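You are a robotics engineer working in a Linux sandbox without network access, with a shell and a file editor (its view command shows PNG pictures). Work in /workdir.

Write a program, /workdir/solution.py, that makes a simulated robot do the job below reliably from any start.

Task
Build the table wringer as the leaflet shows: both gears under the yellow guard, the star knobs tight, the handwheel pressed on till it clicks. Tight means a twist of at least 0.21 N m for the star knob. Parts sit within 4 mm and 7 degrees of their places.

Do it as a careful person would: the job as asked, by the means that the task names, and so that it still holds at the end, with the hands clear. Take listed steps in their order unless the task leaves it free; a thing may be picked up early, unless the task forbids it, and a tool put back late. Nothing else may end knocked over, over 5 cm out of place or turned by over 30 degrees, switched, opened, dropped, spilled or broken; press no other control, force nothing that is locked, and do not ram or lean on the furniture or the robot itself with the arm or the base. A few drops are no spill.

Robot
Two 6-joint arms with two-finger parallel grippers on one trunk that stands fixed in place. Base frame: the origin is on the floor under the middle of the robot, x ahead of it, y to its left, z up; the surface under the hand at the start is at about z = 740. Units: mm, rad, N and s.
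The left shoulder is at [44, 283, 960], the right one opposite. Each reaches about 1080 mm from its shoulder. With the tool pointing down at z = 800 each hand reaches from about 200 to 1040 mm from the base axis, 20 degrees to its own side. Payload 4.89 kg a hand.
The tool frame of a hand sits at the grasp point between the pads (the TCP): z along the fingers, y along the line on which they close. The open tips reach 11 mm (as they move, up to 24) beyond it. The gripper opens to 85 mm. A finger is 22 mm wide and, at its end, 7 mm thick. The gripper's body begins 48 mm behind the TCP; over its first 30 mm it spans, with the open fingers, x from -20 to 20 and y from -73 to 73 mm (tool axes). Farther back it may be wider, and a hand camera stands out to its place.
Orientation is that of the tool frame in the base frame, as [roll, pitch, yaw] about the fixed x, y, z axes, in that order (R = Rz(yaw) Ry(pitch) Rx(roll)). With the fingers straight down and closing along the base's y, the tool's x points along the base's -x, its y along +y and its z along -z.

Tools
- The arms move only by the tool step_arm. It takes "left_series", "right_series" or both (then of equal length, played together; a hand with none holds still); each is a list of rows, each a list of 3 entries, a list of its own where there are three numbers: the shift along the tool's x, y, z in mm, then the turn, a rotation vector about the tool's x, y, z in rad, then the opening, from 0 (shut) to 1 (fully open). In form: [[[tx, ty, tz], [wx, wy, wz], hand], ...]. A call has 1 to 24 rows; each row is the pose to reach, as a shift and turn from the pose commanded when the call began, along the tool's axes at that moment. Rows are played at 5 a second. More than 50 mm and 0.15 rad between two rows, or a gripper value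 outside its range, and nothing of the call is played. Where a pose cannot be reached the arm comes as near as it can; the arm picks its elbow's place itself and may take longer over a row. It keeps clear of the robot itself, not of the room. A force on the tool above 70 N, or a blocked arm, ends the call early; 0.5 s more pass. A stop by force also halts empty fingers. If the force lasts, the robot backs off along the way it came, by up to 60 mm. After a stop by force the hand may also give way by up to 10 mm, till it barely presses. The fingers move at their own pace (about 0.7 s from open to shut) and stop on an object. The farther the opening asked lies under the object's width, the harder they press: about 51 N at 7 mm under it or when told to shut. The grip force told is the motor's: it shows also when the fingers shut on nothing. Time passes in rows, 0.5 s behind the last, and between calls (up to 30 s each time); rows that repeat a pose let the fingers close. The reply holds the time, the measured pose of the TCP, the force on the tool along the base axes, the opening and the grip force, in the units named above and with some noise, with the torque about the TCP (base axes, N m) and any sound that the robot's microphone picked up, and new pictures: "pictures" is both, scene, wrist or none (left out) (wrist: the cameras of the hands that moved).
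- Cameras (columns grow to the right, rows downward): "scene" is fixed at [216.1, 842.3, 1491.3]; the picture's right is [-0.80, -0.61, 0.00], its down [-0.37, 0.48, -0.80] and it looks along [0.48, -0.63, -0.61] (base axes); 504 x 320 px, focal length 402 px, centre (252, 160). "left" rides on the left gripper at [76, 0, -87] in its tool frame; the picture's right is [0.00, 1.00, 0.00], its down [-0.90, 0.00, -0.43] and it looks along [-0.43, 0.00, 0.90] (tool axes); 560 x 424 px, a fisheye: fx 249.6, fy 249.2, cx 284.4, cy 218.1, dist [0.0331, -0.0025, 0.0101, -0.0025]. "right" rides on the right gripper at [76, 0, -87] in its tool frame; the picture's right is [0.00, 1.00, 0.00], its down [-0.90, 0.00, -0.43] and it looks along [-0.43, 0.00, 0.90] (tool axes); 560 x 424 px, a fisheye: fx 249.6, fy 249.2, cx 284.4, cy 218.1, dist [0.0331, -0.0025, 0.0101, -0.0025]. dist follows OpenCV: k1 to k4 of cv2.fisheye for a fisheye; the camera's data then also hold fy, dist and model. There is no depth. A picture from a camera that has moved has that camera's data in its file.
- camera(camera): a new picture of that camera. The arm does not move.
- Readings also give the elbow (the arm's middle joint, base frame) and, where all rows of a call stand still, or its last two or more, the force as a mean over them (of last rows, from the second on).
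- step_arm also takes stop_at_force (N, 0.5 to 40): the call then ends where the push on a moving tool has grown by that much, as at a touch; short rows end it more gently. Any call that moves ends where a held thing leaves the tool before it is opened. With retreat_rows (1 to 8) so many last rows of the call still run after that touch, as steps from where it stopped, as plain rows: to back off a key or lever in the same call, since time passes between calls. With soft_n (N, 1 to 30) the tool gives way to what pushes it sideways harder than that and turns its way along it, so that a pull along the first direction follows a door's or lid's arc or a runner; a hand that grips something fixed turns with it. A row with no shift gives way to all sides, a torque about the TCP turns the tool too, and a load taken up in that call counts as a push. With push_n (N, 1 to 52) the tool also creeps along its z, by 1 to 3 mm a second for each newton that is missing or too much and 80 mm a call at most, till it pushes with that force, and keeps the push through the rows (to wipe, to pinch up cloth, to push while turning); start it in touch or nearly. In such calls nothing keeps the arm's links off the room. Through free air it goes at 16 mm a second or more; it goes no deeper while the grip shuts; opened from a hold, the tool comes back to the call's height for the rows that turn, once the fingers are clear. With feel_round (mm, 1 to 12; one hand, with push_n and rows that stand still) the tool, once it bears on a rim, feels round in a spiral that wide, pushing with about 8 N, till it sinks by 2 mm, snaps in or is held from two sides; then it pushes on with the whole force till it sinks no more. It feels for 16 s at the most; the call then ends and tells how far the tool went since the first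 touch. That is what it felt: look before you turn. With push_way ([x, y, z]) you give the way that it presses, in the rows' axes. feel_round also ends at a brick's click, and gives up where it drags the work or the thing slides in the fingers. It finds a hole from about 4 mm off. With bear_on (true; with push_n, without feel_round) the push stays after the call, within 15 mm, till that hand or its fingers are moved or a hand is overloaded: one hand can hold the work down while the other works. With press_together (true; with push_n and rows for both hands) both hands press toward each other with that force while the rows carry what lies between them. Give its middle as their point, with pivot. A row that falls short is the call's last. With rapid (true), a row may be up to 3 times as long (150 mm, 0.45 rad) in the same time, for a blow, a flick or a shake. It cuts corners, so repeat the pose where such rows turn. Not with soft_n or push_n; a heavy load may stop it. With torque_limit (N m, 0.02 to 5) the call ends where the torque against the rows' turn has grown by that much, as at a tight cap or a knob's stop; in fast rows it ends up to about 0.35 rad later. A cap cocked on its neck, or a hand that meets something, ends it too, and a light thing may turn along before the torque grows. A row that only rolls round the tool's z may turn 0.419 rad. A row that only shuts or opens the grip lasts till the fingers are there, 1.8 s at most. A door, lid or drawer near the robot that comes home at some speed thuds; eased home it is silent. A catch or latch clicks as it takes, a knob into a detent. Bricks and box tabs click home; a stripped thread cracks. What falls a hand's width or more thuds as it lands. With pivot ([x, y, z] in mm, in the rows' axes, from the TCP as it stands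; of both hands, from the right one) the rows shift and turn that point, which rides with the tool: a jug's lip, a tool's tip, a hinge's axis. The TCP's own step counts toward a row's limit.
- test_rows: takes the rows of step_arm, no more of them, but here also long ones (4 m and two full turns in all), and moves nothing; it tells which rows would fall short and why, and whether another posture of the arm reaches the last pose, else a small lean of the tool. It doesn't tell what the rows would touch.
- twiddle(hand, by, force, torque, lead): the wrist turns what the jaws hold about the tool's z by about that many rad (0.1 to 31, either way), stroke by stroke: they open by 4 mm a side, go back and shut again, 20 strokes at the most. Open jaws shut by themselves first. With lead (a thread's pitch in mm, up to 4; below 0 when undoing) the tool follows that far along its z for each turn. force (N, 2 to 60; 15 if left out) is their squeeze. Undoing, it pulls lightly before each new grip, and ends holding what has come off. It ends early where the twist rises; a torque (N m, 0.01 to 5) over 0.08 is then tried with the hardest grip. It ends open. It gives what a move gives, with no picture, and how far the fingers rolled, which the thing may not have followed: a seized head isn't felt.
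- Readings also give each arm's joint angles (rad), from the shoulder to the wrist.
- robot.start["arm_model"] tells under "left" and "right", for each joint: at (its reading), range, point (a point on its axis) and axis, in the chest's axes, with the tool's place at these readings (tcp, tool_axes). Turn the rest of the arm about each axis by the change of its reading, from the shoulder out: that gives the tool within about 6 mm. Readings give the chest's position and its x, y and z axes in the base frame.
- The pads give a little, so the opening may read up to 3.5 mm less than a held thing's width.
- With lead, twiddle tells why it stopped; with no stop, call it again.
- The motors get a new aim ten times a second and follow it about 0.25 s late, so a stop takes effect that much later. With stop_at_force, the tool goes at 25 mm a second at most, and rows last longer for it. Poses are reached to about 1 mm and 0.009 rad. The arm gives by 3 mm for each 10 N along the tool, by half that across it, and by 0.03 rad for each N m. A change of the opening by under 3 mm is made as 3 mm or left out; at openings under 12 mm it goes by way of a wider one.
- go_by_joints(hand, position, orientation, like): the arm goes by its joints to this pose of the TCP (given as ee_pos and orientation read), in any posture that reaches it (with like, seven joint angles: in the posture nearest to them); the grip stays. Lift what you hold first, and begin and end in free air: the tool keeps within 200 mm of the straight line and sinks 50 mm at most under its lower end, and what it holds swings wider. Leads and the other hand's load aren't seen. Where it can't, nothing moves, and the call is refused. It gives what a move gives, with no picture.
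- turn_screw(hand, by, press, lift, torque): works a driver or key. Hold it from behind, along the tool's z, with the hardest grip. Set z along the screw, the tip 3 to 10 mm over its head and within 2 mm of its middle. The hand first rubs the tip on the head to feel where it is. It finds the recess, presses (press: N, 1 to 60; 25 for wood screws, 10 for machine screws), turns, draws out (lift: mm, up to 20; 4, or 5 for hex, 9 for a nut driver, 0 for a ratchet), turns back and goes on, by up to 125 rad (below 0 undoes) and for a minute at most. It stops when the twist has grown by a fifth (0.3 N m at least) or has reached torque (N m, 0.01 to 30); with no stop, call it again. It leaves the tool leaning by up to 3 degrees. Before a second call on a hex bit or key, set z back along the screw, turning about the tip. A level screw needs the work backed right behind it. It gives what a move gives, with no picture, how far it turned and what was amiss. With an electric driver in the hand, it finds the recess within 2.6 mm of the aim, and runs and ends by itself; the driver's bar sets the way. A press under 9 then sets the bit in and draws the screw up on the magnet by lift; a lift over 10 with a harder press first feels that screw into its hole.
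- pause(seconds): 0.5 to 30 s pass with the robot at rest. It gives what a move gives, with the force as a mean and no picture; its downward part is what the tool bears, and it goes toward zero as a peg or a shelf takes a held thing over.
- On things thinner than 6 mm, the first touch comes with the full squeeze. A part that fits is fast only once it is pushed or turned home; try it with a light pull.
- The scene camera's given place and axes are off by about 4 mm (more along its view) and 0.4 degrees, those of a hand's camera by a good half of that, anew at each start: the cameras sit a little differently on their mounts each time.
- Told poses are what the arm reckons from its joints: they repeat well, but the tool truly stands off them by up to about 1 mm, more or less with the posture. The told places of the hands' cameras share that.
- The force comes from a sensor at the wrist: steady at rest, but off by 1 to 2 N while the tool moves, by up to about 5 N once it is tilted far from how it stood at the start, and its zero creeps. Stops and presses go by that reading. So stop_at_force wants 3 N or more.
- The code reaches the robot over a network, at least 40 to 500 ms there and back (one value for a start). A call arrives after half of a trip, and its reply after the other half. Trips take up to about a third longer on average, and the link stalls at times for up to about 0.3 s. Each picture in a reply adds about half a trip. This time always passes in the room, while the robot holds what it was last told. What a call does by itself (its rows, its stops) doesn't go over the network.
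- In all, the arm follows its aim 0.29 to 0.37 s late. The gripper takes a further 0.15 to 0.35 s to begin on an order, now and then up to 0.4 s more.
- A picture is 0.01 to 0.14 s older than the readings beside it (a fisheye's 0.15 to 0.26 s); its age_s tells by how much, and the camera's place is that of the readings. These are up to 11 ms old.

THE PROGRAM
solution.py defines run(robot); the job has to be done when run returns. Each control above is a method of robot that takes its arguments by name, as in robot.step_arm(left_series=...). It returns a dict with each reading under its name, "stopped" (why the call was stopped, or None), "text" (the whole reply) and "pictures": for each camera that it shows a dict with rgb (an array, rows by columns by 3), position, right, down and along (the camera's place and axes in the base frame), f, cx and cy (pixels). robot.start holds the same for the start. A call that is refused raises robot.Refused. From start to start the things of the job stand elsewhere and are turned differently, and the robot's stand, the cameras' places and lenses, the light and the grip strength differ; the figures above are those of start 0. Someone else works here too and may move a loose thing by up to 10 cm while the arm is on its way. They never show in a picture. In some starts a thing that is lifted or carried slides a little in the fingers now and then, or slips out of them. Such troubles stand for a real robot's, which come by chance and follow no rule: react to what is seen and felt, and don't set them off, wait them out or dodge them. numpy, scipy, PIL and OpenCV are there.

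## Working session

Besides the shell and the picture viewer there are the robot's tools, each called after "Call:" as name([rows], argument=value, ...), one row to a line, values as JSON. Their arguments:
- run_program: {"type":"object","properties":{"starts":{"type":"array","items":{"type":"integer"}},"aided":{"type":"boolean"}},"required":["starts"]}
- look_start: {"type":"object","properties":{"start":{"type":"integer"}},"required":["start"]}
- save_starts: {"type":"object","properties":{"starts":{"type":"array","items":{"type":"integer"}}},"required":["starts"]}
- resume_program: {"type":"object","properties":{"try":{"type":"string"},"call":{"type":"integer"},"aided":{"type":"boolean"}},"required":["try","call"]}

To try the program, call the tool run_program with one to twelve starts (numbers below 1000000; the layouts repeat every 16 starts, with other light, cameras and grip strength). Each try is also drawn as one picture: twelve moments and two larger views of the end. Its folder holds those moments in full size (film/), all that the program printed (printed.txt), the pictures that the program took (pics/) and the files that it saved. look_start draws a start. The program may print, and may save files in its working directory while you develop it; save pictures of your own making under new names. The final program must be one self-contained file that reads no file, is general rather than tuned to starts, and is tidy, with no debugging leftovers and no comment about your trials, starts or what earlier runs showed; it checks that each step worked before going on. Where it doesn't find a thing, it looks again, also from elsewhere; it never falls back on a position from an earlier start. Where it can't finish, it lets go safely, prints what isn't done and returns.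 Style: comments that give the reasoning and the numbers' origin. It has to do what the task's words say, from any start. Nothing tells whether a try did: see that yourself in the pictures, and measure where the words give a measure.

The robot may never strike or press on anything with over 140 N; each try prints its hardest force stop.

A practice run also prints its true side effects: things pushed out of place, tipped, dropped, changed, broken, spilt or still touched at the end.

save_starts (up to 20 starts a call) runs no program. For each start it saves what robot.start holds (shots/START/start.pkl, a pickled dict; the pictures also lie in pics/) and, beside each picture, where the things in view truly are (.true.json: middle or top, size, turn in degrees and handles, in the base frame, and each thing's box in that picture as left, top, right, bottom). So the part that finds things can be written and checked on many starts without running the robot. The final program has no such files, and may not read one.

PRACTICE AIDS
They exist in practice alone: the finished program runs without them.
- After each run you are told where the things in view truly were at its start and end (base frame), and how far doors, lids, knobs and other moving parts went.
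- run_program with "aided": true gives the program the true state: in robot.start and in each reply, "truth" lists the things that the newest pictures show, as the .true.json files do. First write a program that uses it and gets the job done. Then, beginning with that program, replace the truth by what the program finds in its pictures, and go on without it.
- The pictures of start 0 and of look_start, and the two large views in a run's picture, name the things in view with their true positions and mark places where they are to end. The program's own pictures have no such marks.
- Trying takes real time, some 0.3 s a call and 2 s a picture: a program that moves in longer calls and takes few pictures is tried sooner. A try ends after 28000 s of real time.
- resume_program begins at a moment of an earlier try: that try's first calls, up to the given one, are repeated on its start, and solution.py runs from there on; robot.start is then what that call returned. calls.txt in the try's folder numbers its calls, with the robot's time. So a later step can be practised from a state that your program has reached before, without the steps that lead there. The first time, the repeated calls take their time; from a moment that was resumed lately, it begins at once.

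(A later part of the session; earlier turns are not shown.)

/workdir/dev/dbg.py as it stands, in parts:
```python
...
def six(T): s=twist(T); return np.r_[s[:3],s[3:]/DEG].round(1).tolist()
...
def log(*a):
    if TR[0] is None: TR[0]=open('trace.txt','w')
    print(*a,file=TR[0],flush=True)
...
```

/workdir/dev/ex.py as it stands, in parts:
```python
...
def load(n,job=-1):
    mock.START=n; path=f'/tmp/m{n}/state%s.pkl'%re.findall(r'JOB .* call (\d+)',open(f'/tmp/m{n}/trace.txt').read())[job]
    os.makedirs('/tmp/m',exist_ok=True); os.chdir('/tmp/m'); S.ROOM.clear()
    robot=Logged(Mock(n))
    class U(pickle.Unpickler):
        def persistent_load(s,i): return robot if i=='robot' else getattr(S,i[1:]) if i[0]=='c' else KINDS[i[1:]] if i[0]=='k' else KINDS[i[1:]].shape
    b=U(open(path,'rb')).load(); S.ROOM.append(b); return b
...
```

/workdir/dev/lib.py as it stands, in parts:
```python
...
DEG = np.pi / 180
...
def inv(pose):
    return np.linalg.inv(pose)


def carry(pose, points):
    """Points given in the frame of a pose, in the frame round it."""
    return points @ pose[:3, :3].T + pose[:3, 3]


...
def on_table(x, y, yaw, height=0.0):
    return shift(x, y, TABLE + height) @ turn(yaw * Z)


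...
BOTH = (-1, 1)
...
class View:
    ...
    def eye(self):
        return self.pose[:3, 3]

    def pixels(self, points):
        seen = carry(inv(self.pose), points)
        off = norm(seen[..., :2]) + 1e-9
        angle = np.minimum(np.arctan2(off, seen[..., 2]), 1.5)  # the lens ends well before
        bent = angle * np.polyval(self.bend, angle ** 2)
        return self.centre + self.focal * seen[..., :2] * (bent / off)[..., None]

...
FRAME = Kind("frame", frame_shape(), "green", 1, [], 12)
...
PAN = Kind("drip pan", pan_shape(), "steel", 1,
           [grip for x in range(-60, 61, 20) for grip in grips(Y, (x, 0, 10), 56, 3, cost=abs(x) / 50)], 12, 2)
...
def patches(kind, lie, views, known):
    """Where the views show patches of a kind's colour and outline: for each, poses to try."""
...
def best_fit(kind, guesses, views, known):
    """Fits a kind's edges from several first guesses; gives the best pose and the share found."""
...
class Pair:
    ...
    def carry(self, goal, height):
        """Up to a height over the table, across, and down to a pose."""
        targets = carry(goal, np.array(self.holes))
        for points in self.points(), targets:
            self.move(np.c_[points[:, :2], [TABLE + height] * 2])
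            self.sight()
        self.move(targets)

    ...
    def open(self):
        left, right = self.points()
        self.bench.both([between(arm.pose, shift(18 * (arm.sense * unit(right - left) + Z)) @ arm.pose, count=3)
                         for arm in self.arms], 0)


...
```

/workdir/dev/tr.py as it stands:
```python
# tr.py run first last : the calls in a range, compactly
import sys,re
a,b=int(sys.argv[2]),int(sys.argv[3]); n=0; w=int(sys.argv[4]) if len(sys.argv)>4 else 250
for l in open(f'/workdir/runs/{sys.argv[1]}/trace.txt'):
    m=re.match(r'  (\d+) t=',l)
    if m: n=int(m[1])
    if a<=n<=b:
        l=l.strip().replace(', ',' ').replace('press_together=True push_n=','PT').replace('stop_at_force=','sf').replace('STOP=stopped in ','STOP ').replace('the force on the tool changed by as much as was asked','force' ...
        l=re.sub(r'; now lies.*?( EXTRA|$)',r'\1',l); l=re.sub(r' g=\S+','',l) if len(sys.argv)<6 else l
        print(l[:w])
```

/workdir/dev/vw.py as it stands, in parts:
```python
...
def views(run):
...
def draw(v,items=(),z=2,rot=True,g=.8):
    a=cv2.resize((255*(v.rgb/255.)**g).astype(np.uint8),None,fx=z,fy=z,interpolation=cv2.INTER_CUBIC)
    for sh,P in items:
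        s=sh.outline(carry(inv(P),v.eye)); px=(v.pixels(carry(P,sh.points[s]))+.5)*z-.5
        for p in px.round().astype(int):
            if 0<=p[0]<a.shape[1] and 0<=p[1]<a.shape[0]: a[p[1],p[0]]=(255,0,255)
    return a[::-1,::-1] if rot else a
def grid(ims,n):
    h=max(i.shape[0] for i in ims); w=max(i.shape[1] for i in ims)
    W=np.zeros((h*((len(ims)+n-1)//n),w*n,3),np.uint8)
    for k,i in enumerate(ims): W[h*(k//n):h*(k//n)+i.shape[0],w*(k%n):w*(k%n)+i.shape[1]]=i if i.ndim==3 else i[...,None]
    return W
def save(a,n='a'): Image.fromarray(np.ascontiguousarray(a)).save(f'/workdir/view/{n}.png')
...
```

```bash
cd /workdir/dev; python tr.py 028_start2 410 445 300; echo; python tr.py 028_start13 256 285 260
```

```text
411 t=868.6 travel<park l13 p=[519.7 499.7 1038.7] f=[0.9 -0.1 0.0] o=44.5
412 t=872.4 travel<take r11 p=[878.0 -403.2 836.5] f=[-0.6 0.5 -0.2] o=69.6
FIT take feed board [413] 0.97 d=[-0.2 0.1 -0.4 0.0 0.0 0.1]
414 t=873.9 take<take r3 p=[884.5 -405.3 796.6] f=[0.5 0.5 0.7] o=69.6
415 t=875.6 take<take r2 sf10 p=[889.1 -405.1 772.1] f=[-0.3 0.6 0.6] o=69.6
416 t=878.5 grip<take r1 p=[889.4 -404.8 772.4] f=[-0.8 -0.4 2.5] o=57.9
417 t=879.8 take<take r3 p=[889.3 -404.6 811.4] f=[-0.6 -0.1 -1.0] o=57.9
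418 t=886.9 travel<set_down r20 p=[663.7 -31.7 966.4] f=[-0.2 0.1 0.2] o=57.9
419 t=888.8 travel<set_down r6 p=[682.0 -10.0 813.9] f=[-0.2 -0.5 0.0] o=57.9
FIT sight_load feed board [420] 0.93 d=[0.5 -0.4 -0.7 -0.0 -0.3 -0.1]
421 t=890.1 lower<set_down r2 p=[683.3 -9.4 786.7] f=[0.3 0.0 0.2] o=57.9
422 t=891.8 lower<set_down r4 sf5 p=[683.3 -9.7 774.4] f=[0.1 0.0 0.8] o=57.9 STOP row 4 (right hand): force
423 t=893.1 grip<let_go r1 p=[683.3 -9.8 774.5] f=[-0.2 0.0 1.0] o=69.6
424 t=894.6 let_go<set_down r4 p=[679.7 -19.3 838.9] f=[-0.1 -0.4 0.5] o=69.6
425 t=898.6 travel<fit_board r15 p=[643.0 -137.1 794.0] f=[0.4 -0.5 0.3] o=0.0
426 t=902.0 travel<fit_board l13 p=[736.6 119.8 792.9] f=[-0.7 0.1 2.4] o=0.0
FIT fit_board feed board [427 428] 0.92 d=[0.0 -0.6 0.3 -0.0 -0.0 0.2]
429 t=903.7 close<fit_board l3 r3 p=[731.8 106.5 775.0] f=[-0.6 -0.9 2.2] o=0.0 p=[646.9 -123.7 773.5] f=[-0.2 -1.0 0.4] o=0.0
430 t=904.8 close<fit_board l2 r2 PT12 p=[729.4 101.6 775.0] f=[1.8 4.4 2.0] o=0.0 p=[649.4 -118.6 773.6] f=[-1.8 -5.9 0.9] o=0.0
431 t=905.9 close<fit_board l2 r2 PT12 p=[729.8 101.3 775.2] f=[3.2 9.2 2.9] o=0.0 p=[649.6 -118.2 773.7] f=[-4.4 -10.8 1.7] o=0.0
432 t=908.3 move<carry l9 r9 PT12 p=[729.9 101.7 965.4] f=[3.9 10.1 0.8] o=0.0 p=[649.8 -117.7 965.6] f=[-3.4 -11.7 -1.0] o=0.0
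FIT sight feed board [433] 0.94 d=[0.5 -1.1 0.0 -0.3 -1.0 -0.3]
FIT sight feed board [434] 0.93 d=[-0.6 -0.0 0.1 0.2 0.4 0.4]
435 t=911.4 move<carry l10 r10 PT12 p=[913.2 153.1 964.8] f=[-0.4 0.4 2.4] o=0.0 p=[900.6 -61.7 966.1] f=[-0.5 -1.4 0.6] o=0.0
TROUBLE the feed board fell from between the hands
436 t=912.7 open<fit_board l3 r3 p=[913.5 170.6 983.1] f=[-0.6 -0.4 1.8] o=0.0 p=[899.6 -80.0 984.5] f=[0.1 -0.7 -0.1] o=0.0
437 t=916.1 travel<park l13 p=[521.8 500.9 1040.7] f=[1.1 -0.4 0.5] o=0.0
438 t=919.8 travel<park r15 p=[520.6 -500.0 1041.8] f=[0.1 0.0 0.0] o=0.0
439 t=922.4 travel<views_from l8 p=[829.5 479.4 1029.1] f=[0.3 -0.3 0.3] o=85.1
441 t=925.0 travel<views_from l9 p=[790.1 170.6 1029.9] f=[0.8 0.6 0.5] o=85.1
443 t=928.1 travel<park l11 p=[518.7 499.0 1037.5] f=[1.2 0.2 0.2] o=85.1
444 t=930.6 travel<views_from r8 p=[830.0 -478.5 1026.6] f=[-0.9 0.2 0.6] o=85.1

257 t=566.5 travel<take l16 p=[641.8 529.9 834.7] f=[0.6 -0.7 0.5] o=42.4
FIT take star knob [258] 0.55 d=[-1.1 0.2 -0.0 -0.0 -0.0 0.5]
259 t=568.4 take<take l3 p=[639.2 531.4 792.8] f=[-0.2 -0.5 0.7] o=42.4
260 t=570.2 take<take l2 sf10 p=[640.9 531.1 767.8] f=[-0.2 -0.6 0.6] o=42.4
261 t=572.5 grip<take l1 p=[640.7 530.9 767.7] f=[-0.1 -0.5 0.7] o=30.8
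262 t=573.8 take<take l2 p=[640.3 531.0 807.4] f=[0.1 -0.4 -0.3] o=30.8
263 t=579.4 travel<bring_over l19 p=[847.1 113.1 961.1] f=[0.2 -0.4 0.2] o=30.8
FIT sight_load star knob [264] 0.52 d=[0.6 0.3 -0.2 -0.1 0.3 0.0]
FIT measure frame [264] 0.63 d=[0.1 -0.6 -0.0 0.0 -0.0 -0.0]
265 t=581.0 slide_in<enter l1 p=[844.2 110.4 963.4] f=[0.1 -0.4 0.0] o=30.8
266 t=582.0 slide_in<enter l1 p=[844.2 110.2 957.6] f=[-0.3 -0.5 0.5] o=30.8
267 t=583.7 slide_in<enter l3 sf10 p=[845.5 110.5 942.6] f=[-1.2 -0.1 9.7] o=30.8
268 t=587.7 push<slide_in l2 push_n=10 feel_round=4 p=[846.9 111.6 935.5] f=[-0.2 -0.5 1.3] o=30.8 STOP row 2 (left hand): it sank and bears again or is held from two sides; is now the measured one EXTRA={'the left tool went since the first touch': [1.4 1.3 -7
SLIDE star knob True [2.5 0.4 -3.2 0.1 -0.1 -0.3]
269 t=589.6 push<fit_knob l5 push_n=6 p=[846.9 111.6 935.5] f=[-0.7 -0.4 5.8] o=30.8
270 t=592.5 stroke<tighten l8 rapid=True p=[846.6 111.8 932.4] f=[-1.8 -9.7 1.1] o=31.3 m=[-0.2 0.04 0.04]
271 t=595.8 stroke<tighten l7 rapid=True p=[848.1 115.6 935.4] f=[0.0 -0.4 0.4] o=41.3 m=[0.06 -0.03 0.0]
272 t=598.8 stroke<tighten l8 rapid=True p=[847.4 109.2 935.2] f=[3.4 -17.0 0.2] o=30.8 m=[-0.4 -0.03 0.03]
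273 t=601.9 stroke<tighten l7 rapid=True p=[846.9 119.1 934.8] f=[-0.6 -0.5 0.2] o=42.1 m=[0.05 -0.14 0.01]
274 t=605.0 stroke<tighten l8 rapid=True p=[847.7 108.0 935.7] f=[2.4 -16.4 0.9] o=30.8 m=[-0.35 -0.06 0.05]
275 t=608.2 stroke<tighten l7 rapid=True p=[846.7 118.4 933.4] f=[-0.2 -0.3 0.5] o=42.1 m=[0.04 -0.08 0.0]
276 t=612.1 stroke<tighten l8 rapid=True p=[847.6 108.4 934.3] f=[3.4 -18.9 0.2] o=30.5 m=[-0.35 -0.12 0.04]
277 t=615.2 stroke<tighten l7 rapid=True p=[847.0 119.6 935.0] f=[0.1 -0.7 0.4] o=41.6 m=[0.09 -0.02 -0.01]
278 t=618.2 stroke<tighten l8 rapid=True p=[846.6 111.1 935.0] f=[1.9 -9.9 1.4] o=30.5 m=[-0.18 0.07 0.05]
279 t=621.3 stroke<tighten l7 rapid=True p=[848.1 116.0 933.0] f=[-0.5 -0.4 0.4] o=42.1 m=[0.05 -0.11 0.01]
280 t=624.8 stroke<tighten l8 rapid=True p=[847.2 116.5 933.0] f=[-0.2 -0.4 0.1] o=39.2 m=[0.07 -0.07 0.02] STOP row 8 (left hand): the held thing left the tool; is now the measured one
TROUBLE the hand was stopped at the star knob: stopped in row 8 (left hand): the held thing left the tool; is now the measured one
281 t=626.7 grip<let_go l1 p=[845.8 115.7 933.2] f=[0.0 -0.5 0.0] o=51.3
282 t=628.4 let_go<fit_knob l4 p=[847.0 115.9 997.6] f=[0.2 -0.3 0.0] o=51.3
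283 t=632.1 travel<park l14 p=[519.1 500.0 1039.7] f=[0.4 -0.6 0.3] o=51.3
284 t=634.6 travel<views_from l8 p=[830.8 478.9 1030.6] f=[-0.4 -0.5 0.8] o=85.3
```

```bash
cd /workdir/dev; python tr.py 028_start5 0 40 200; python vw.py 028_start5 2,4,7,9,15,17 1 > /dev/null; python - <<'EOF'
import pickle
print([v['call'] for v in pickle.load(open('/workdir/runs/028_start5/views.pkl','rb'))][:20])
EOF
```

```text
JOB 0 finding the parts call 0 t 0 cpu 0
1 t=2.4 travel<park r8 p=[520.5 -500.4 1040.1] f=[-0.3 0.0 0.4] o=85.1
2 t=5.3 travel<views_from l10 p=[829.8 480.3 1029.7] f=[-0.1 0.3 0.1] o=85.1
4 t=8.4 travel<views_from l9 p=[790.1 169.5 1029.9] f=[0.4 0.5 -0.1] o=85.1
6 t=11.8 travel<park l11 p=[520.2 500.6 1039.5] f=[-0.1 -0.3 0.0] o=85.1
7 t=15.3 travel<views_from r8 p=[829.1 -479.6 1030.0] f=[-0.8 0.1 -0.4] o=85.1
9 t=18.4 travel<views_from r9 p=[789.2 -169.5 1029.5] f=[0.2 0.0 -0.2] o=85.1
11 t=24.8 travel<views_from r6 p=[914.0 -67.7 939.5] f=[-1.2 -4.1 -1.2] o=85.1
13 t=29.4 travel<park r16 p=[517.4 -498.4 1041.4] f=[-0.3 0.0 -0.3] o=85.1
14 t=34.1 travel<views_from l18 p=[925.7 -26.6 940.6] f=[-1.1 1.2 -1.0] o=85.1
16 t=46.3 travel<views_from l18 p=[639.6 560.8 1027.8] f=[0.3 0.1 -0.4] o=85.1
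18 t=49.0 travel<views_from l7 p=[659.8 299.4 1029.1] f=[0.3 -0.1 0.2] o=85.1
20 t=51.3 travel<views_from l5 p=[850.3 319.7 1029.7] f=[-0.5 0.1 -0.1] o=85.1
22 t=54.3 travel<views_from l8 p=[679.4 40.5 1031.3] f=[0.6 0.3 0.1] o=85.1
24 t=58.1 travel<park l13 p=[521.8 500.2 1036.8] f=[0.5 0.4 0.4] o=85.1
25 t=59.9 travel<views_from r4 p=[640.6 -560.7 1029.4] f=[-0.7 0.7 0.2] o=85.1
27 t=62.5 travel<views_from r7 p=[659.5 -298.8 1029.6] f=[-0.2 -0.2 0.7] o=85.1
29 t=64.8 travel<views_from r5 p=[850.1 -319.7 1030.4] f=[0.2 -0.1 -0.6] o=85.1
31 t=67.9 travel<views_from r8 p=[680.7 -39.8 1031.8] f=[-0.1 -0.2 0.5] o=85.1
TROUBLE no frame was found
33 t=79.1 travel<park r13 p=[519.4 -500.2 1038.3] f=[0.0 0.1 0.1] o=85.1
34 t=82.5 travel<views_from l8 p=[829.3 480.8 1029.0] f=[0.2 0.0 -0.2] o=85.1
36 t=85.6 travel<views_from l9 p=[789.4 169.6 1028.9] f=[0.2 0.1 0.2] o=85.1
38 t=90.0 travel<park l11 p=[521.6 500.0 1039.3] f=[0.2 0.2 -0.5] o=85.1
39 t=93.4 travel<views_from r8 p=[829.1 -480.3 1031.2] f=[-0.1 0.1 -0.1] o=85.1
[3, 5, 8, 10, 12, 15, 17, 19, 21, 23, 26, 28, 30, 32, 35, 37, 40, 42, 44, 47]
```

```bash
cd /workdir/dev; cat > t.py <<'EOF'
from vw import *
V=views('028_start5')[:14]
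Vs=V[:4]
truth=on_table(986.7,-80.8,-99*DEG)
for VV in (V[:4],V[:6],V):
  for g in patches(FRAME,np.eye(4),VV,[]):
    print([six(p) for p in g[::3]])
    for p in g:
        q,f=best_fit(FRAME,[p],VV,[]); print('   ',six(q),round(f,2))
  print('truth',[ (six(q),round(f,2)) for q,f in [best_fit(FRAME,[truth],VV,[])]])
q,f=best_fit(FRAME,[truth],V[:6],[])
save(grid([draw(v,[(FRAME.shape,q)],1.1) for v in (V[1],V[3],V[4],V[5])],2))
EOF
python t.py
```

```text
[[987.0, -51.0, 740.0, 0.0, 0.0, 82.7], [984.0, -81.0, 740.0, -0.0, -0.0, -97.3]]
    [986.0, -51.3, 740.0, -0.0, -0.0, 80.8] 0.31
    [986.5, -70.3, 740.0, 0.0, 0.0, 81.3] 0.4
    [987.3, -43.7, 740.0, 0.0, -0.0, 82.1] 0.3
    [985.3, -83.1, 740.0, -0.0, 0.0, -99.0] 0.5
    [986.6, -72.1, 740.0, 0.0, 0.0, -99.1] 0.46
    [979.3, -93.4, 740.0, 0.0, -0.0, -99.4] 0.41
[[987.0, -51.0, 740.0, 0.0, 0.0, 82.7], [984.0, -78.0, 740.0, -0.0, -0.0, -97.3]]
    [986.0, -51.3, 740.0, -0.0, -0.0, 80.8] 0.31
    [986.5, -70.3, 740.0, 0.0, 0.0, 81.3] 0.4
    [987.3, -43.7, 740.0, 0.0, -0.0, 82.1] 0.3
    [985.3, -83.1, 740.0, -0.0, 0.0, -99.0] 0.5
    [986.6, -72.0, 740.0, 0.0, 0.0, -99.1] 0.46
    [981.6, -87.5, 740.0, -0.0, 0.0, -98.9] 0.44
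truth [([985.3, -83.1, 740.0, -0.0, 0.0, -99.0], np.float64(0.5))]
[[903.0, 321.0, 740.0, 0.0, 0.0, 0.0], [873.0, 321.0, 740.0, 0.0, 0.0, 180.0]]
    [902.4, 321.5, 740.0, 0.0, 0.0, 1.4] 0.12
    [896.3, 321.0, 740.0, 0.0, 0.0, 0.6] 0.12
    [913.9, 318.7, 740.0, -0.0, 0.0, 0.0] 0.12
    [869.5, 318.3, 740.0, 0.0, -0.0, -179.7] 0.12
    [889.0, 317.5, 740.0, 0.0, -0.0, 179.3] 0.14
    [861.8, 317.5, 740.0, 0.0, 0.0, 179.2] 0.12
[[990.0, -51.0, 740.0, 0.0, 0.0, 82.7], [984.0, -81.0, 740.0, -0.0, -0.0, -97.3]]
    [989.7, -50.2, 740.0, 0.0, 0.0, 81.7] 0.25
    [988.0, -63.6, 740.0, 0.0, 0.0, 82.4] 0.26
    [991.1, -39.0, 740.0, -0.0, -0.0, 81.3] 0.24
    [985.2, -80.0, 740.0, -0.0, 0.0, -98.5] 0.42
    [985.9, -72.6, 740.0, -0.0, 0.0, -98.9] 0.32
    [982.7, -93.0, 740.0, 0.0, 0.0, -98.7] 0.32
[[870.0, 330.0, 740.0, 0.0, 0.0, 175.1], [900.0, 315.0, 740.0, 0.0, 0.0, -4.9]]
    [870.0, 329.2, 740.0, 0.0, 0.0, 177.2] 0.12
    [883.3, 328.1, 740.0, -0.0, 0.0, 174.2] 0.12
    [859.1, 329.7, 740.0, 0.0, 0.0, 174.4] 0.11
    [901.7, 314.8, 740.0, 0.0, 0.0, -4.8] 0.14
    [891.2, 312.1, 740.0, 0.0, -0.0, -6.4] 0.12
    [907.9, 314.3, 740.0, 0.0, 0.0, -4.8] 0.11
[[1074.0, 36.0, 740.0, 0.0, 0.0, 9.7], [1044.0, 30.0, 740.0, -0.0, -0.0, -170.3]]
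    [1072.9, 37.3, 740.0, 0.0, -0.0, 9.5] 0.21
    [1061.9, 34.5, 740.0, -0.0, 0.0, 10.2] 0.2
    [1089.0, 37.4, 740.0, 0.0, -0.0, 10.2] 0.22
    [1044.9, 31.4, 740.0, -0.0, 0.0, -169.4] 0.21
    [1056.9, 34.3, 740.0, 0.0, -0.0, -170.0] 0.22
    [1032.9, 28.1, 740.0, -0.0, 0.0, -169.9] 0.19
[[1068.0, 15.0, 740.0, 0.0, 0.0, 0.0], [1044.0, 15.0, 740.0, 0.0, 0.0, 180.0]]
    [1066.1, 14.3, 740.0, -0.0, 0.0, -0.3] 0.21
    [1055.5, 13.7, 740.0, -0.0, 0.0, -0.8] 0.21
    [1080.1, 14.0, 740.0, 0.0, -0.0, -1.0] 0.24
    [1043.3, 15.5, 740.0, -0.0, -0.0, -179.7] 0.21
    [1055.0, 13.7, 740.0, -0.0, 0.0, 179.3] 0.23
    [1032.9, 15.3, 740.0, 0.0, -0.0, -179.5] 0.2
truth [([987.5, -82.0, 740.0, -0.0, 0.0, -99.4], np.float64(0.42))]
[[987.0, -51.0, 740.0, 0.0, 0.0, 82.7], [984.0, -81.0, 740.0, -0.0, -0.0, -97.3]]
    [989.2, -51.0, 740.0, -0.0, -0.0, 81.3] 0.23
    [987.6, -63.5, 740.0, 0.0, -0.0, 82.1] 0.25
    [991.1, -38.9, 740.0, -0.0, 0.0, 81.2] 0.24
    [985.0, -79.9, 740.0, -0.0, 0.0, -98.7] 0.4
    [985.9, -72.5, 740.0, -0.0, 0.0, -98.9] 0.32
    [982.5, -92.9, 740.0, 0.0, 0.0, -98.6] 0.31
[[903.0, 324.0, 740.0, 0.0, 0.0, 0.0], [873.0, 324.0, 740.0, 0.0, 0.0, 180.0]]
    [903.8, 321.3, 740.0, -0.0, -0.0, 1.1] 0.1
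    [896.4, 322.1, 740.0, 0.0, 0.0, 0.1] 0.1
    [916.5, 317.9, 740.0, -0.0, -0.0, -0.3] 0.11
    [871.0, 321.3, 740.0, 0.0, -0.0, -180.0] 0.11
    [884.9, 320.5, 740.0, -0.0, -0.0, -179.4] 0.11
    [862.7, 319.9, 740.0, -0.0, 0.0, 179.8] 0.11
[[870.0, 333.0, 740.0, 0.0, 0.0, 175.1], [900.0, 321.0, 740.0, 0.0, 0.0, -4.9]]
    [870.1, 330.6, 740.0, 0.0, -0.0, 176.3] 0.11
    [884.0, 332.2, 740.0, -0.0, 0.0, 174.1] 0.11
    [859.7, 332.4, 740.0, 0.0, 0.0, 173.2] 0.11
    [898.0, 318.1, 740.0, -0.0, 0.0, -6.1] 0.11
    [891.7, 319.8, 740.0, -0.0, -0.0, -5.9] 0.1
    [908.5, 315.1, 740.0, -0.0, -0.0, -4.3] 0.1
[[1074.0, 15.0, 740.0, 0.0, 0.0, 0.0], [1044.0, 15.0, 740.0, 0.0, 0.0, 180.0]]
    [1076.9, 15.4, 740.0, -0.0, -0.0, -0.6] 0.22
    [1062.8, 13.1, 740.0, 0.0, 0.0, -0.3] 0.19
    [1084.9, 14.0, 740.0, 0.0, 0.0, -0.9] 0.22
    [1043.4, 15.4, 740.0, -0.0, 0.0, -179.7] 0.19
    [1054.6, 14.3, 740.0, 0.0, 0.0, 179.6] 0.21
    [1033.2, 15.3, 740.0, 0.0, -0.0, -179.5] 0.2
truth [([987.5, -82.1, 740.0, -0.0, 0.0, -99.3], np.float64(0.43))]
```

View /workdir/view/a.png

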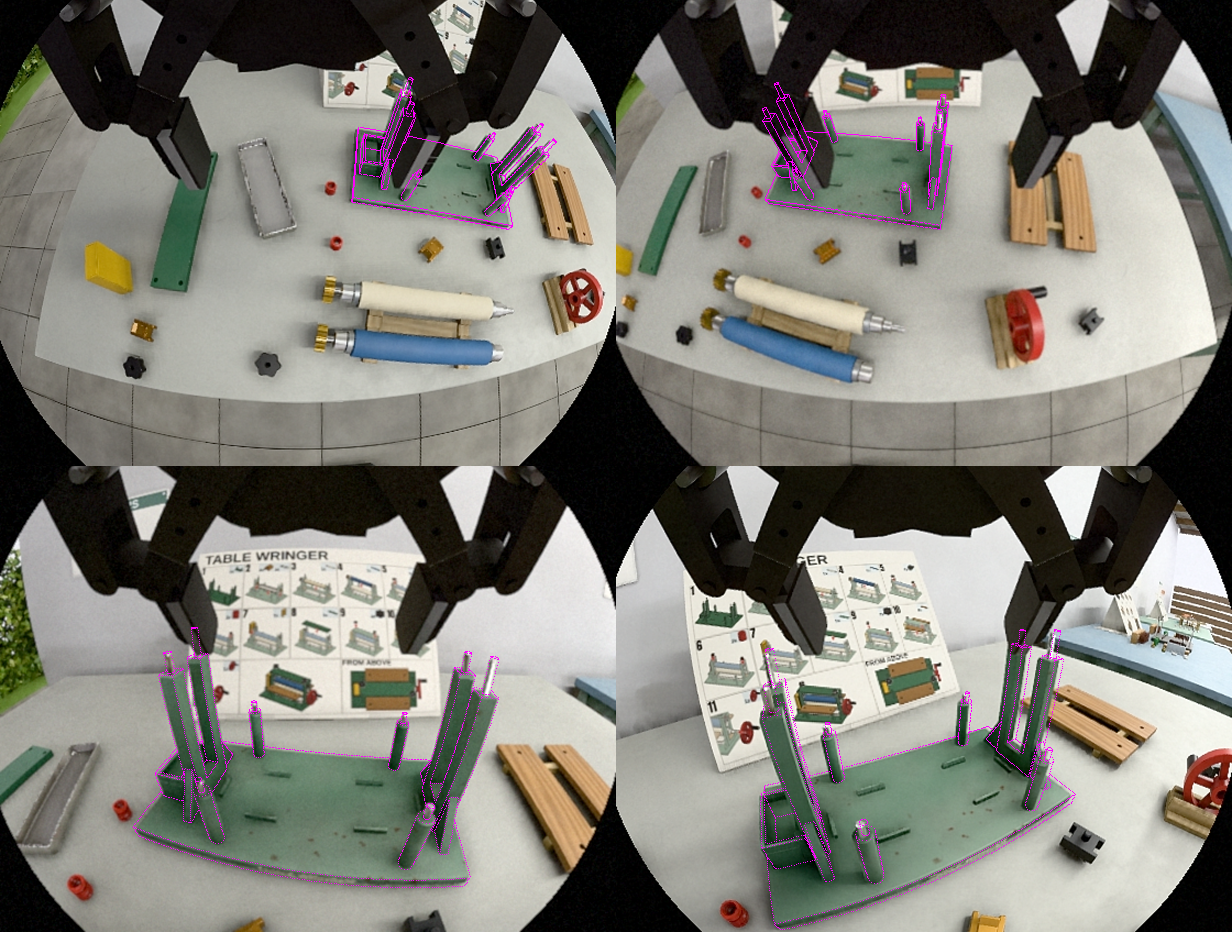

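```bash
cd /workdir/dev; python tr.py 028_start13 118 134 220; python tr.py 028_start2 108 125 220; python tr.py 028_start0 88 103 220; grep -h 'TRUTH drip' ../runs/025*/trace.txt
```

```text
119 t=267.7 travel<park r14 p=[519.3 -499.6 1039.8] f=[0.5 -0.4 -0.6] o=36.5
120 t=271.2 travel<take l13 p=[935.6 331.2 826.3] f=[-0.2 -0.1 0.3] o=67.5
FIT take drip pan [121] 0.47 d=[-2.0 -3.0 -0.1 0.0 -0.0 1.1]
122 t=273.0 take<take l2 p=[939.3 332.9 788.6] f=[0.0 0.0 0.6] o=67.5
123 t=274.9 take<take l2 sf10 p=[938.5 333.1 761.9] f=[-0.2 -0.1 0.6] o=67.5
124 t=277.1 grip<take l1 p=[938.5 333.1 762.3] f=[0.1 -0.5 0.1] o=55.9
125 t=278.4 take<take l2 p=[938.8 333.1 801.6] f=[0.3 -0.5 -1.1] o=55.9
126 t=285.6 travel<bring_over l20 p=[704.5 0.4 953.6] f=[-0.3 -0.3 -0.3] o=55.9
127 t=287.0 travel<bring_over l3 p=[704.9 0.6 866.5] f=[-0.3 -0.1 -0.6] o=55.9
FIT sight_load drip pan [128] 0.43 d=[-0.4 0.4 -0.3 -0.0 0.2 -0.1]
FIT measure frame [128] 0.70 d=[0.2 0.3 -0.3 -0.0 0.0 0.2]
129 t=289.8 slide_in<enter l6 p=[824.0 -2.0 869.0] f=[-0.5 -0.4 -0.9] o=55.9
130 t=290.8 slide_in<enter l1 p=[825.0 -1.3 863.9] f=[-0.1 -0.5 -0.6] o=55.9
131 t=295.1 slide_in<enter l9 sf10 p=[824.5 -1.2 781.2] f=[-0.3 -0.8 5.2] o=55.9
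SLIDE drip pan True [0.7 -0.3 1.7 -0.1 -0.9 0.0]
132 t=297.0 grip<let_go l1 p=[824.3 -1.3 781.0] f=[-0.5 -0.4 0.7] o=68.0
133 t=298.6 let_go<insert l4 p=[824.3 -0.6 842.6] f=[-0.3 -0.1 0.0] o=68.0
FIT check_seat drip pan [134] 0.48 d=[0.5 0.3 -0.5 0.3 -0.1 -0.3]
TRUTH drip pan [-2.46 -0.5   3.25] tilt 2
JOB 5 cream roller call 134 t 298.6 cpu 54
MOVE cream roller left cost 0.1 from [695.9 -5.4 765.5 -0.0 0.0 -90.3] to [824.5 -2.5 804.7 17.5 -17.8 -89.6] leans 15 7 skew 0
109 t=233.0 travel<take l20 p=[921.1 229.8 889.8] f=[0.6 -0.3 0.2] o=67.2
110 t=235.9 travel<take l11 p=[953.7 275.4 828.1] f=[0.3 0.3 -0.1] o=67.2
FIT take drip pan [111] 0.64 d=[0.2 -2.6 -0.2 0.0 0.0 -0.0]
112 t=237.2 take<take l2 p=[962.2 275.2 789.0] f=[-0.1 1.0 0.1] o=67.2
113 t=238.9 take<take l2 sf10 p=[966.2 273.5 764.8] f=[0.1 0.5 0.1] o=67.2
114 t=241.0 grip<take l1 p=[965.9 273.5 764.8] f=[-0.4 0.9 -0.1] o=56.0
115 t=242.3 take<take l3 p=[965.6 273.6 804.8] f=[0.3 0.9 -1.6] o=56.0
116 t=250.0 travel<bring_over l20 p=[863.6 189.0 983.2] f=[0.5 1.1 -0.9] o=56.0
117 t=254.7 travel<bring_over l20 p=[766.8 88.2 969.2] f=[0.9 0.5 -1.6] o=56.0
118 t=258.2 travel<bring_over l14 p=[716.4 49.0 869.3] f=[0.8 0.7 -1.3] o=56.0
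FIT sight_load drip pan [119] 0.53 d=[0.3 -0.0 0.1 -0.0 -1.1 -0.2]
FIT measure frame [119] 0.74 d=[-0.4 -0.2 -0.2 0.0 -0.0 0.1]
120 t=260.8 slide_in<enter l7 p=[836.0 48.3 878.1] f=[0.4 0.6 -1.9] o=56.0
121 t=261.7 slide_in<enter l1 p=[837.2 47.4 871.1] f=[0.2 -0.1 -1.7] o=56.0
122 t=265.8 slide_in<enter l9 sf10 p=[836.7 48.0 788.6] f=[0.0 0.7 3.3] o=56.0
SLIDE drip pan True [-0.1 0.2 0.8 -0.0 0.2 -0.4]
123 t=267.9 grip<let_go l1 p=[836.6 48.0 788.6] f=[0.7 0.6 0.0] o=68.0
124 t=269.4 let_go<insert l4 p=[835.5 36.7 850.2] f=[1.2 0.1 -1.6] o=68.0
FIT check_seat drip pan [125] 0.70 d=[-1.9 -0.6 -2.9 0.0 0.7 -0.3]
TRUTH drip pan [5.26 0.02 3.2 ] tilt 2
JOB 5 cream roller call 125 t 269.4 cpu 47
MOVE cream roller left cost 0.6 from [716.9 -4.2 765.5 0.0 0.0 -84.4] to [836.8 47.7 804.8 -17.9 -17.2 86.6] leans 0 22 skew 0
89 t=192.6 travel<take l16 p=[860.1 374.6 827.2] f=[-0.5 -0.6 -0.1] o=67.2
FIT take drip pan [90] 0.73 d=[0.3 -0.2 -0.2 0.0 0.0 0.5]
91 t=193.8 take<take l2 p=[853.0 374.9 789.0] f=[-0.2 -0.7 0.0] o=67.2
92 t=195.4 take<take l2 sf10 p=[849.5 375.3 764.3] f=[-0.1 -0.5 -0.2] o=67.2
93 t=197.2 grip<take l1 p=[849.5 375.4 764.5] f=[0.0 -0.9 -0.5] o=55.9
94 t=198.5 take<take l3 p=[849.1 375.4 804.3] f=[-0.2 -0.8 -1.7] o=55.9
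95 t=204.7 travel<bring_over l20 p=[723.3 33.4 889.1] f=[0.3 -0.1 -0.9] o=55.9
96 t=205.5 travel<bring_over l1 p=[721.4 30.5 868.9] f=[0.1 -0.9 -0.5] o=55.9
FIT sight_load drip pan [97] 0.70 d=[0.1 0.0 -1.3 -0.0 0.5 -0.1]
FIT measure frame [97] 0.73 d=[-0.1 -0.9 0.4 0.0 0.0 -0.6]
98 t=207.7 slide_in<enter l6 p=[839.9 27.3 869.5] f=[-0.1 -0.5 -0.6] o=55.9
99 t=208.6 slide_in<enter l1 p=[840.5 26.7 864.4] f=[-0.5 -0.4 -0.3] o=55.9
100 t=212.8 slide_in<enter l9 sf10 p=[840.7 28.3 779.7] f=[0.0 -0.8 1.0] o=55.9
SLIDE drip pan True [1.1 -0.3 -0.7 -0.0 -0.2 0.2]
101 t=214.0 grip<let_go l1 p=[840.7 28.3 779.7] f=[0.0 -0.6 0.6] o=68.1
102 t=215.5 let_go<insert l4 p=[841.1 38.2 843.7] f=[-0.2 -0.9 0.0] o=68.1
FIT check_seat drip pan [103] 0.71 d=[-0.6 0.1 0.2 0.2 0.4 -0.2]
TRUTH drip pan [ 0.3   0.73 -0.36] tilt 0
JOB 5 cream roller call 103 t 215.5 cpu 47
MOVE cream roller left cost 0.1 from [701.6 9.5 765.5 -0.0 -0.0 -89.0] to [840.2 24.3 805.4 17.5 -18.1 -90.8] leans 15 8 skew 0
 TRUTH drip pan [ 1.03  1.1  -0.87] tilt 0
 TRUTH drip pan [-1.2   0.02  0.5 ] tilt 0
 TRUTH drip pan [-0.82  0.04  0.54] tilt 0
```

```bash
cd /workdir/dev; cat > t.py <<'EOF'
from vw import *
ims=[]
for run,cs in (('028_start13',(121,128,134)),('028_start2',(111,119,125))):
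    V=views(run)
    for v in V:
        if v.call in cs:
            P=[p for n,p in v.log['things'] if n=='drip pan'][0]
            a=draw(v,[(PAN.shape,P)],2,g=.9)
            ims.append(a[150:650,130:990])
save(grid([ims[i] for i in (0,3,1,4,2,5)],2))
EOF
python t.py
```

```text
(no output)
```

View /workdir/view/a.png

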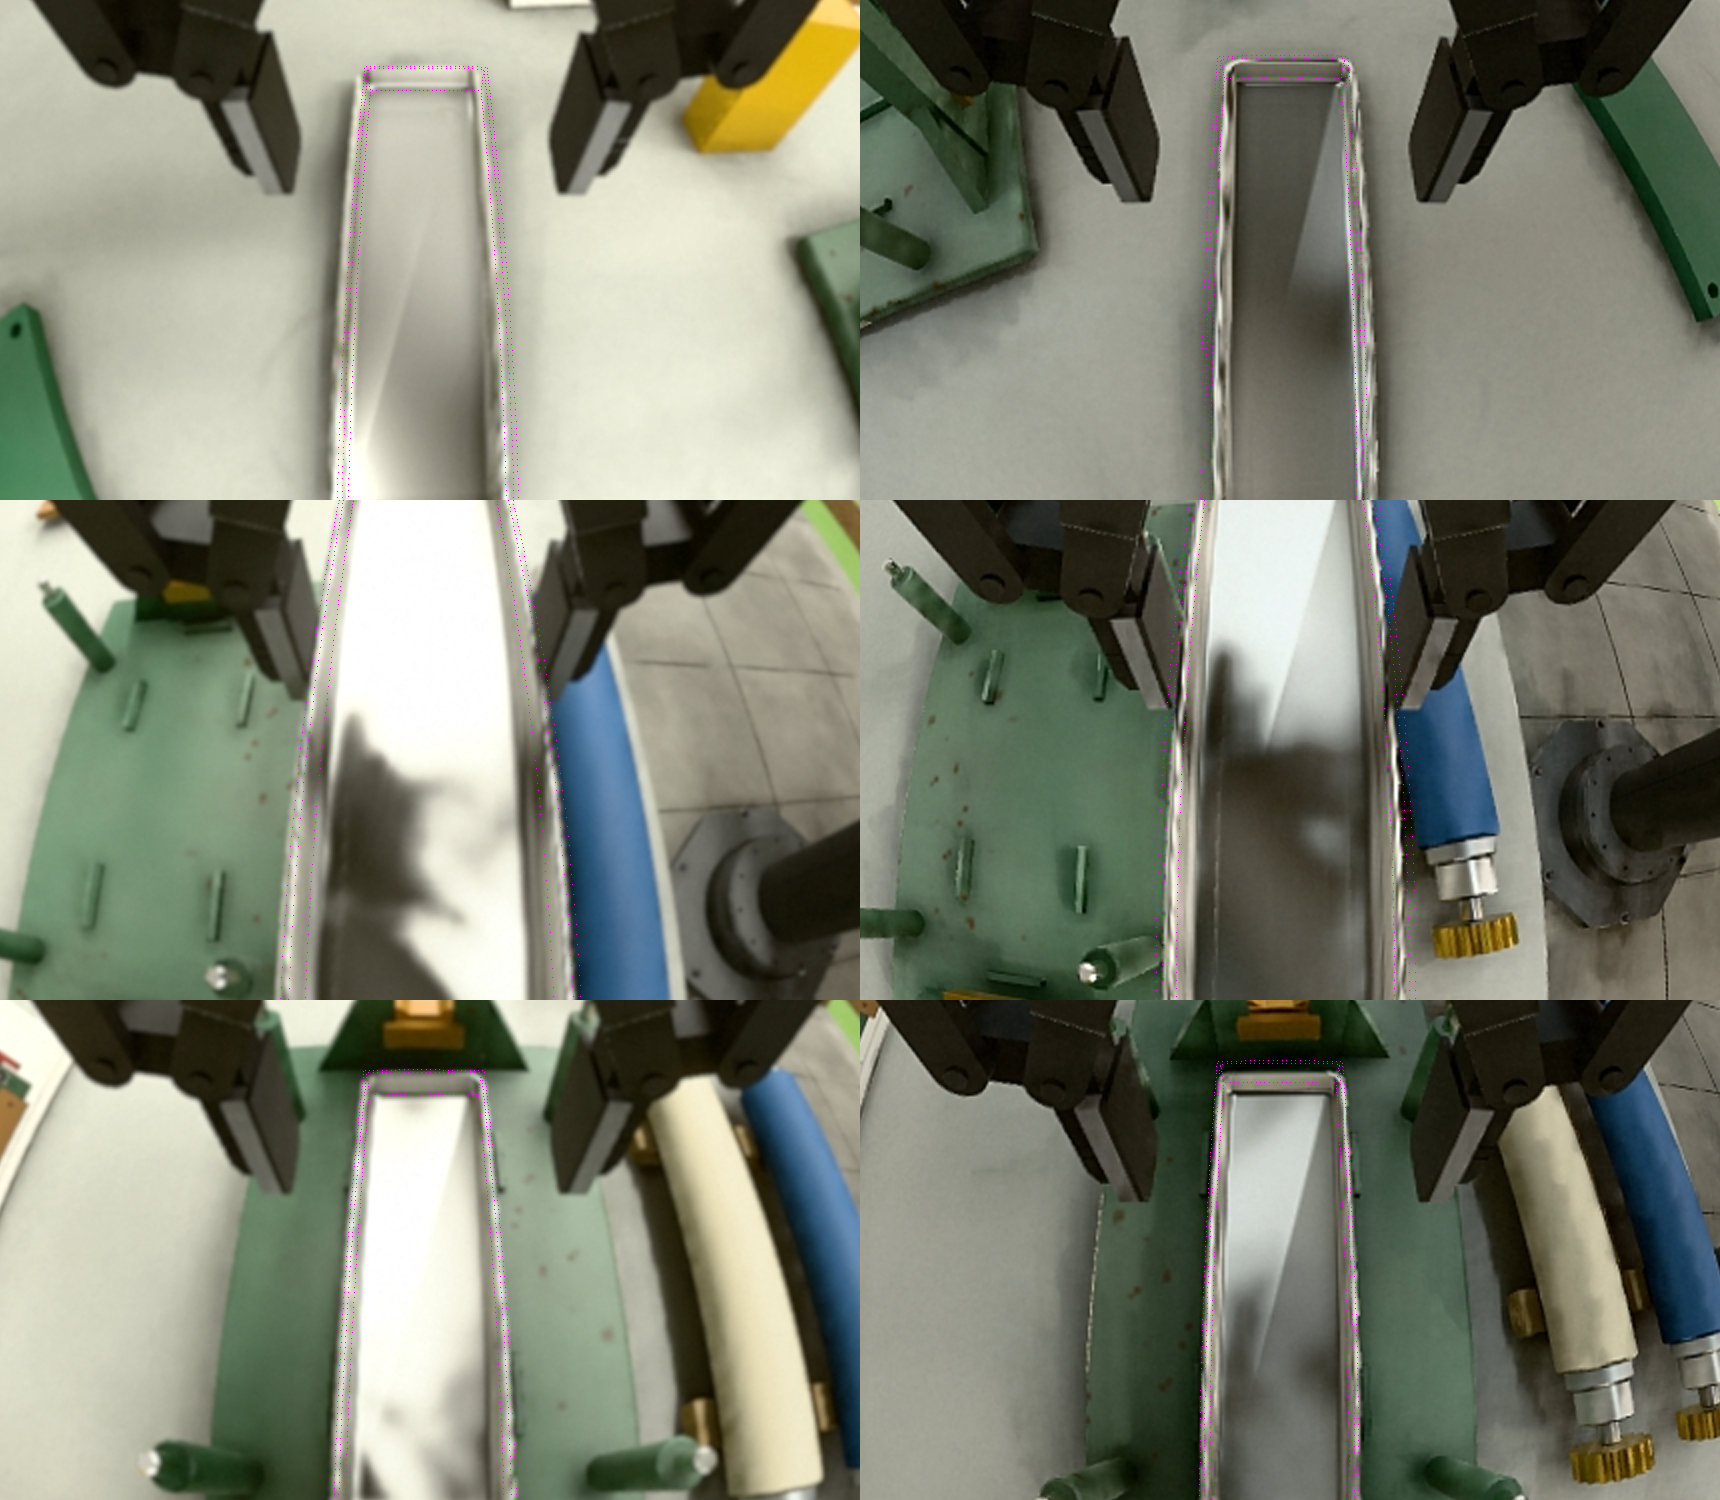

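```bash
cd /workdir/dev; cat > t.py <<'EOF'
from vw import *
ims=[]
for run,cs in (('028_start13',(121,128,134)),('028_start2',(111,119,125)),('028_start0',(90,97,103))):
    V=views(run)
    for v in V:
        if v.call in cs:
            P=[p for n,p in v.log['things'] if n=='drip pan'][0]
            e=max((carry(P,np.array([s*95,0,8.])) for s in BOTH),key=lambda p:carry(inv(v.tool),p)[0])
            c=v.pixels(e[None])[0]; z=3
            a=draw(v,[(PAN.shape,P)],z,g=.9,rot=False); b=draw(v,[],z,g=.9,rot=False)
            x,y=(c*z).astype(int); y=max(y,110)
            ims.append(np.vstack([a[y-110:y+110,x-280:x+280][::-1,::-1]]))
save(grid(ims,3))
EOF
python t.py
```

```text
(no output)
```

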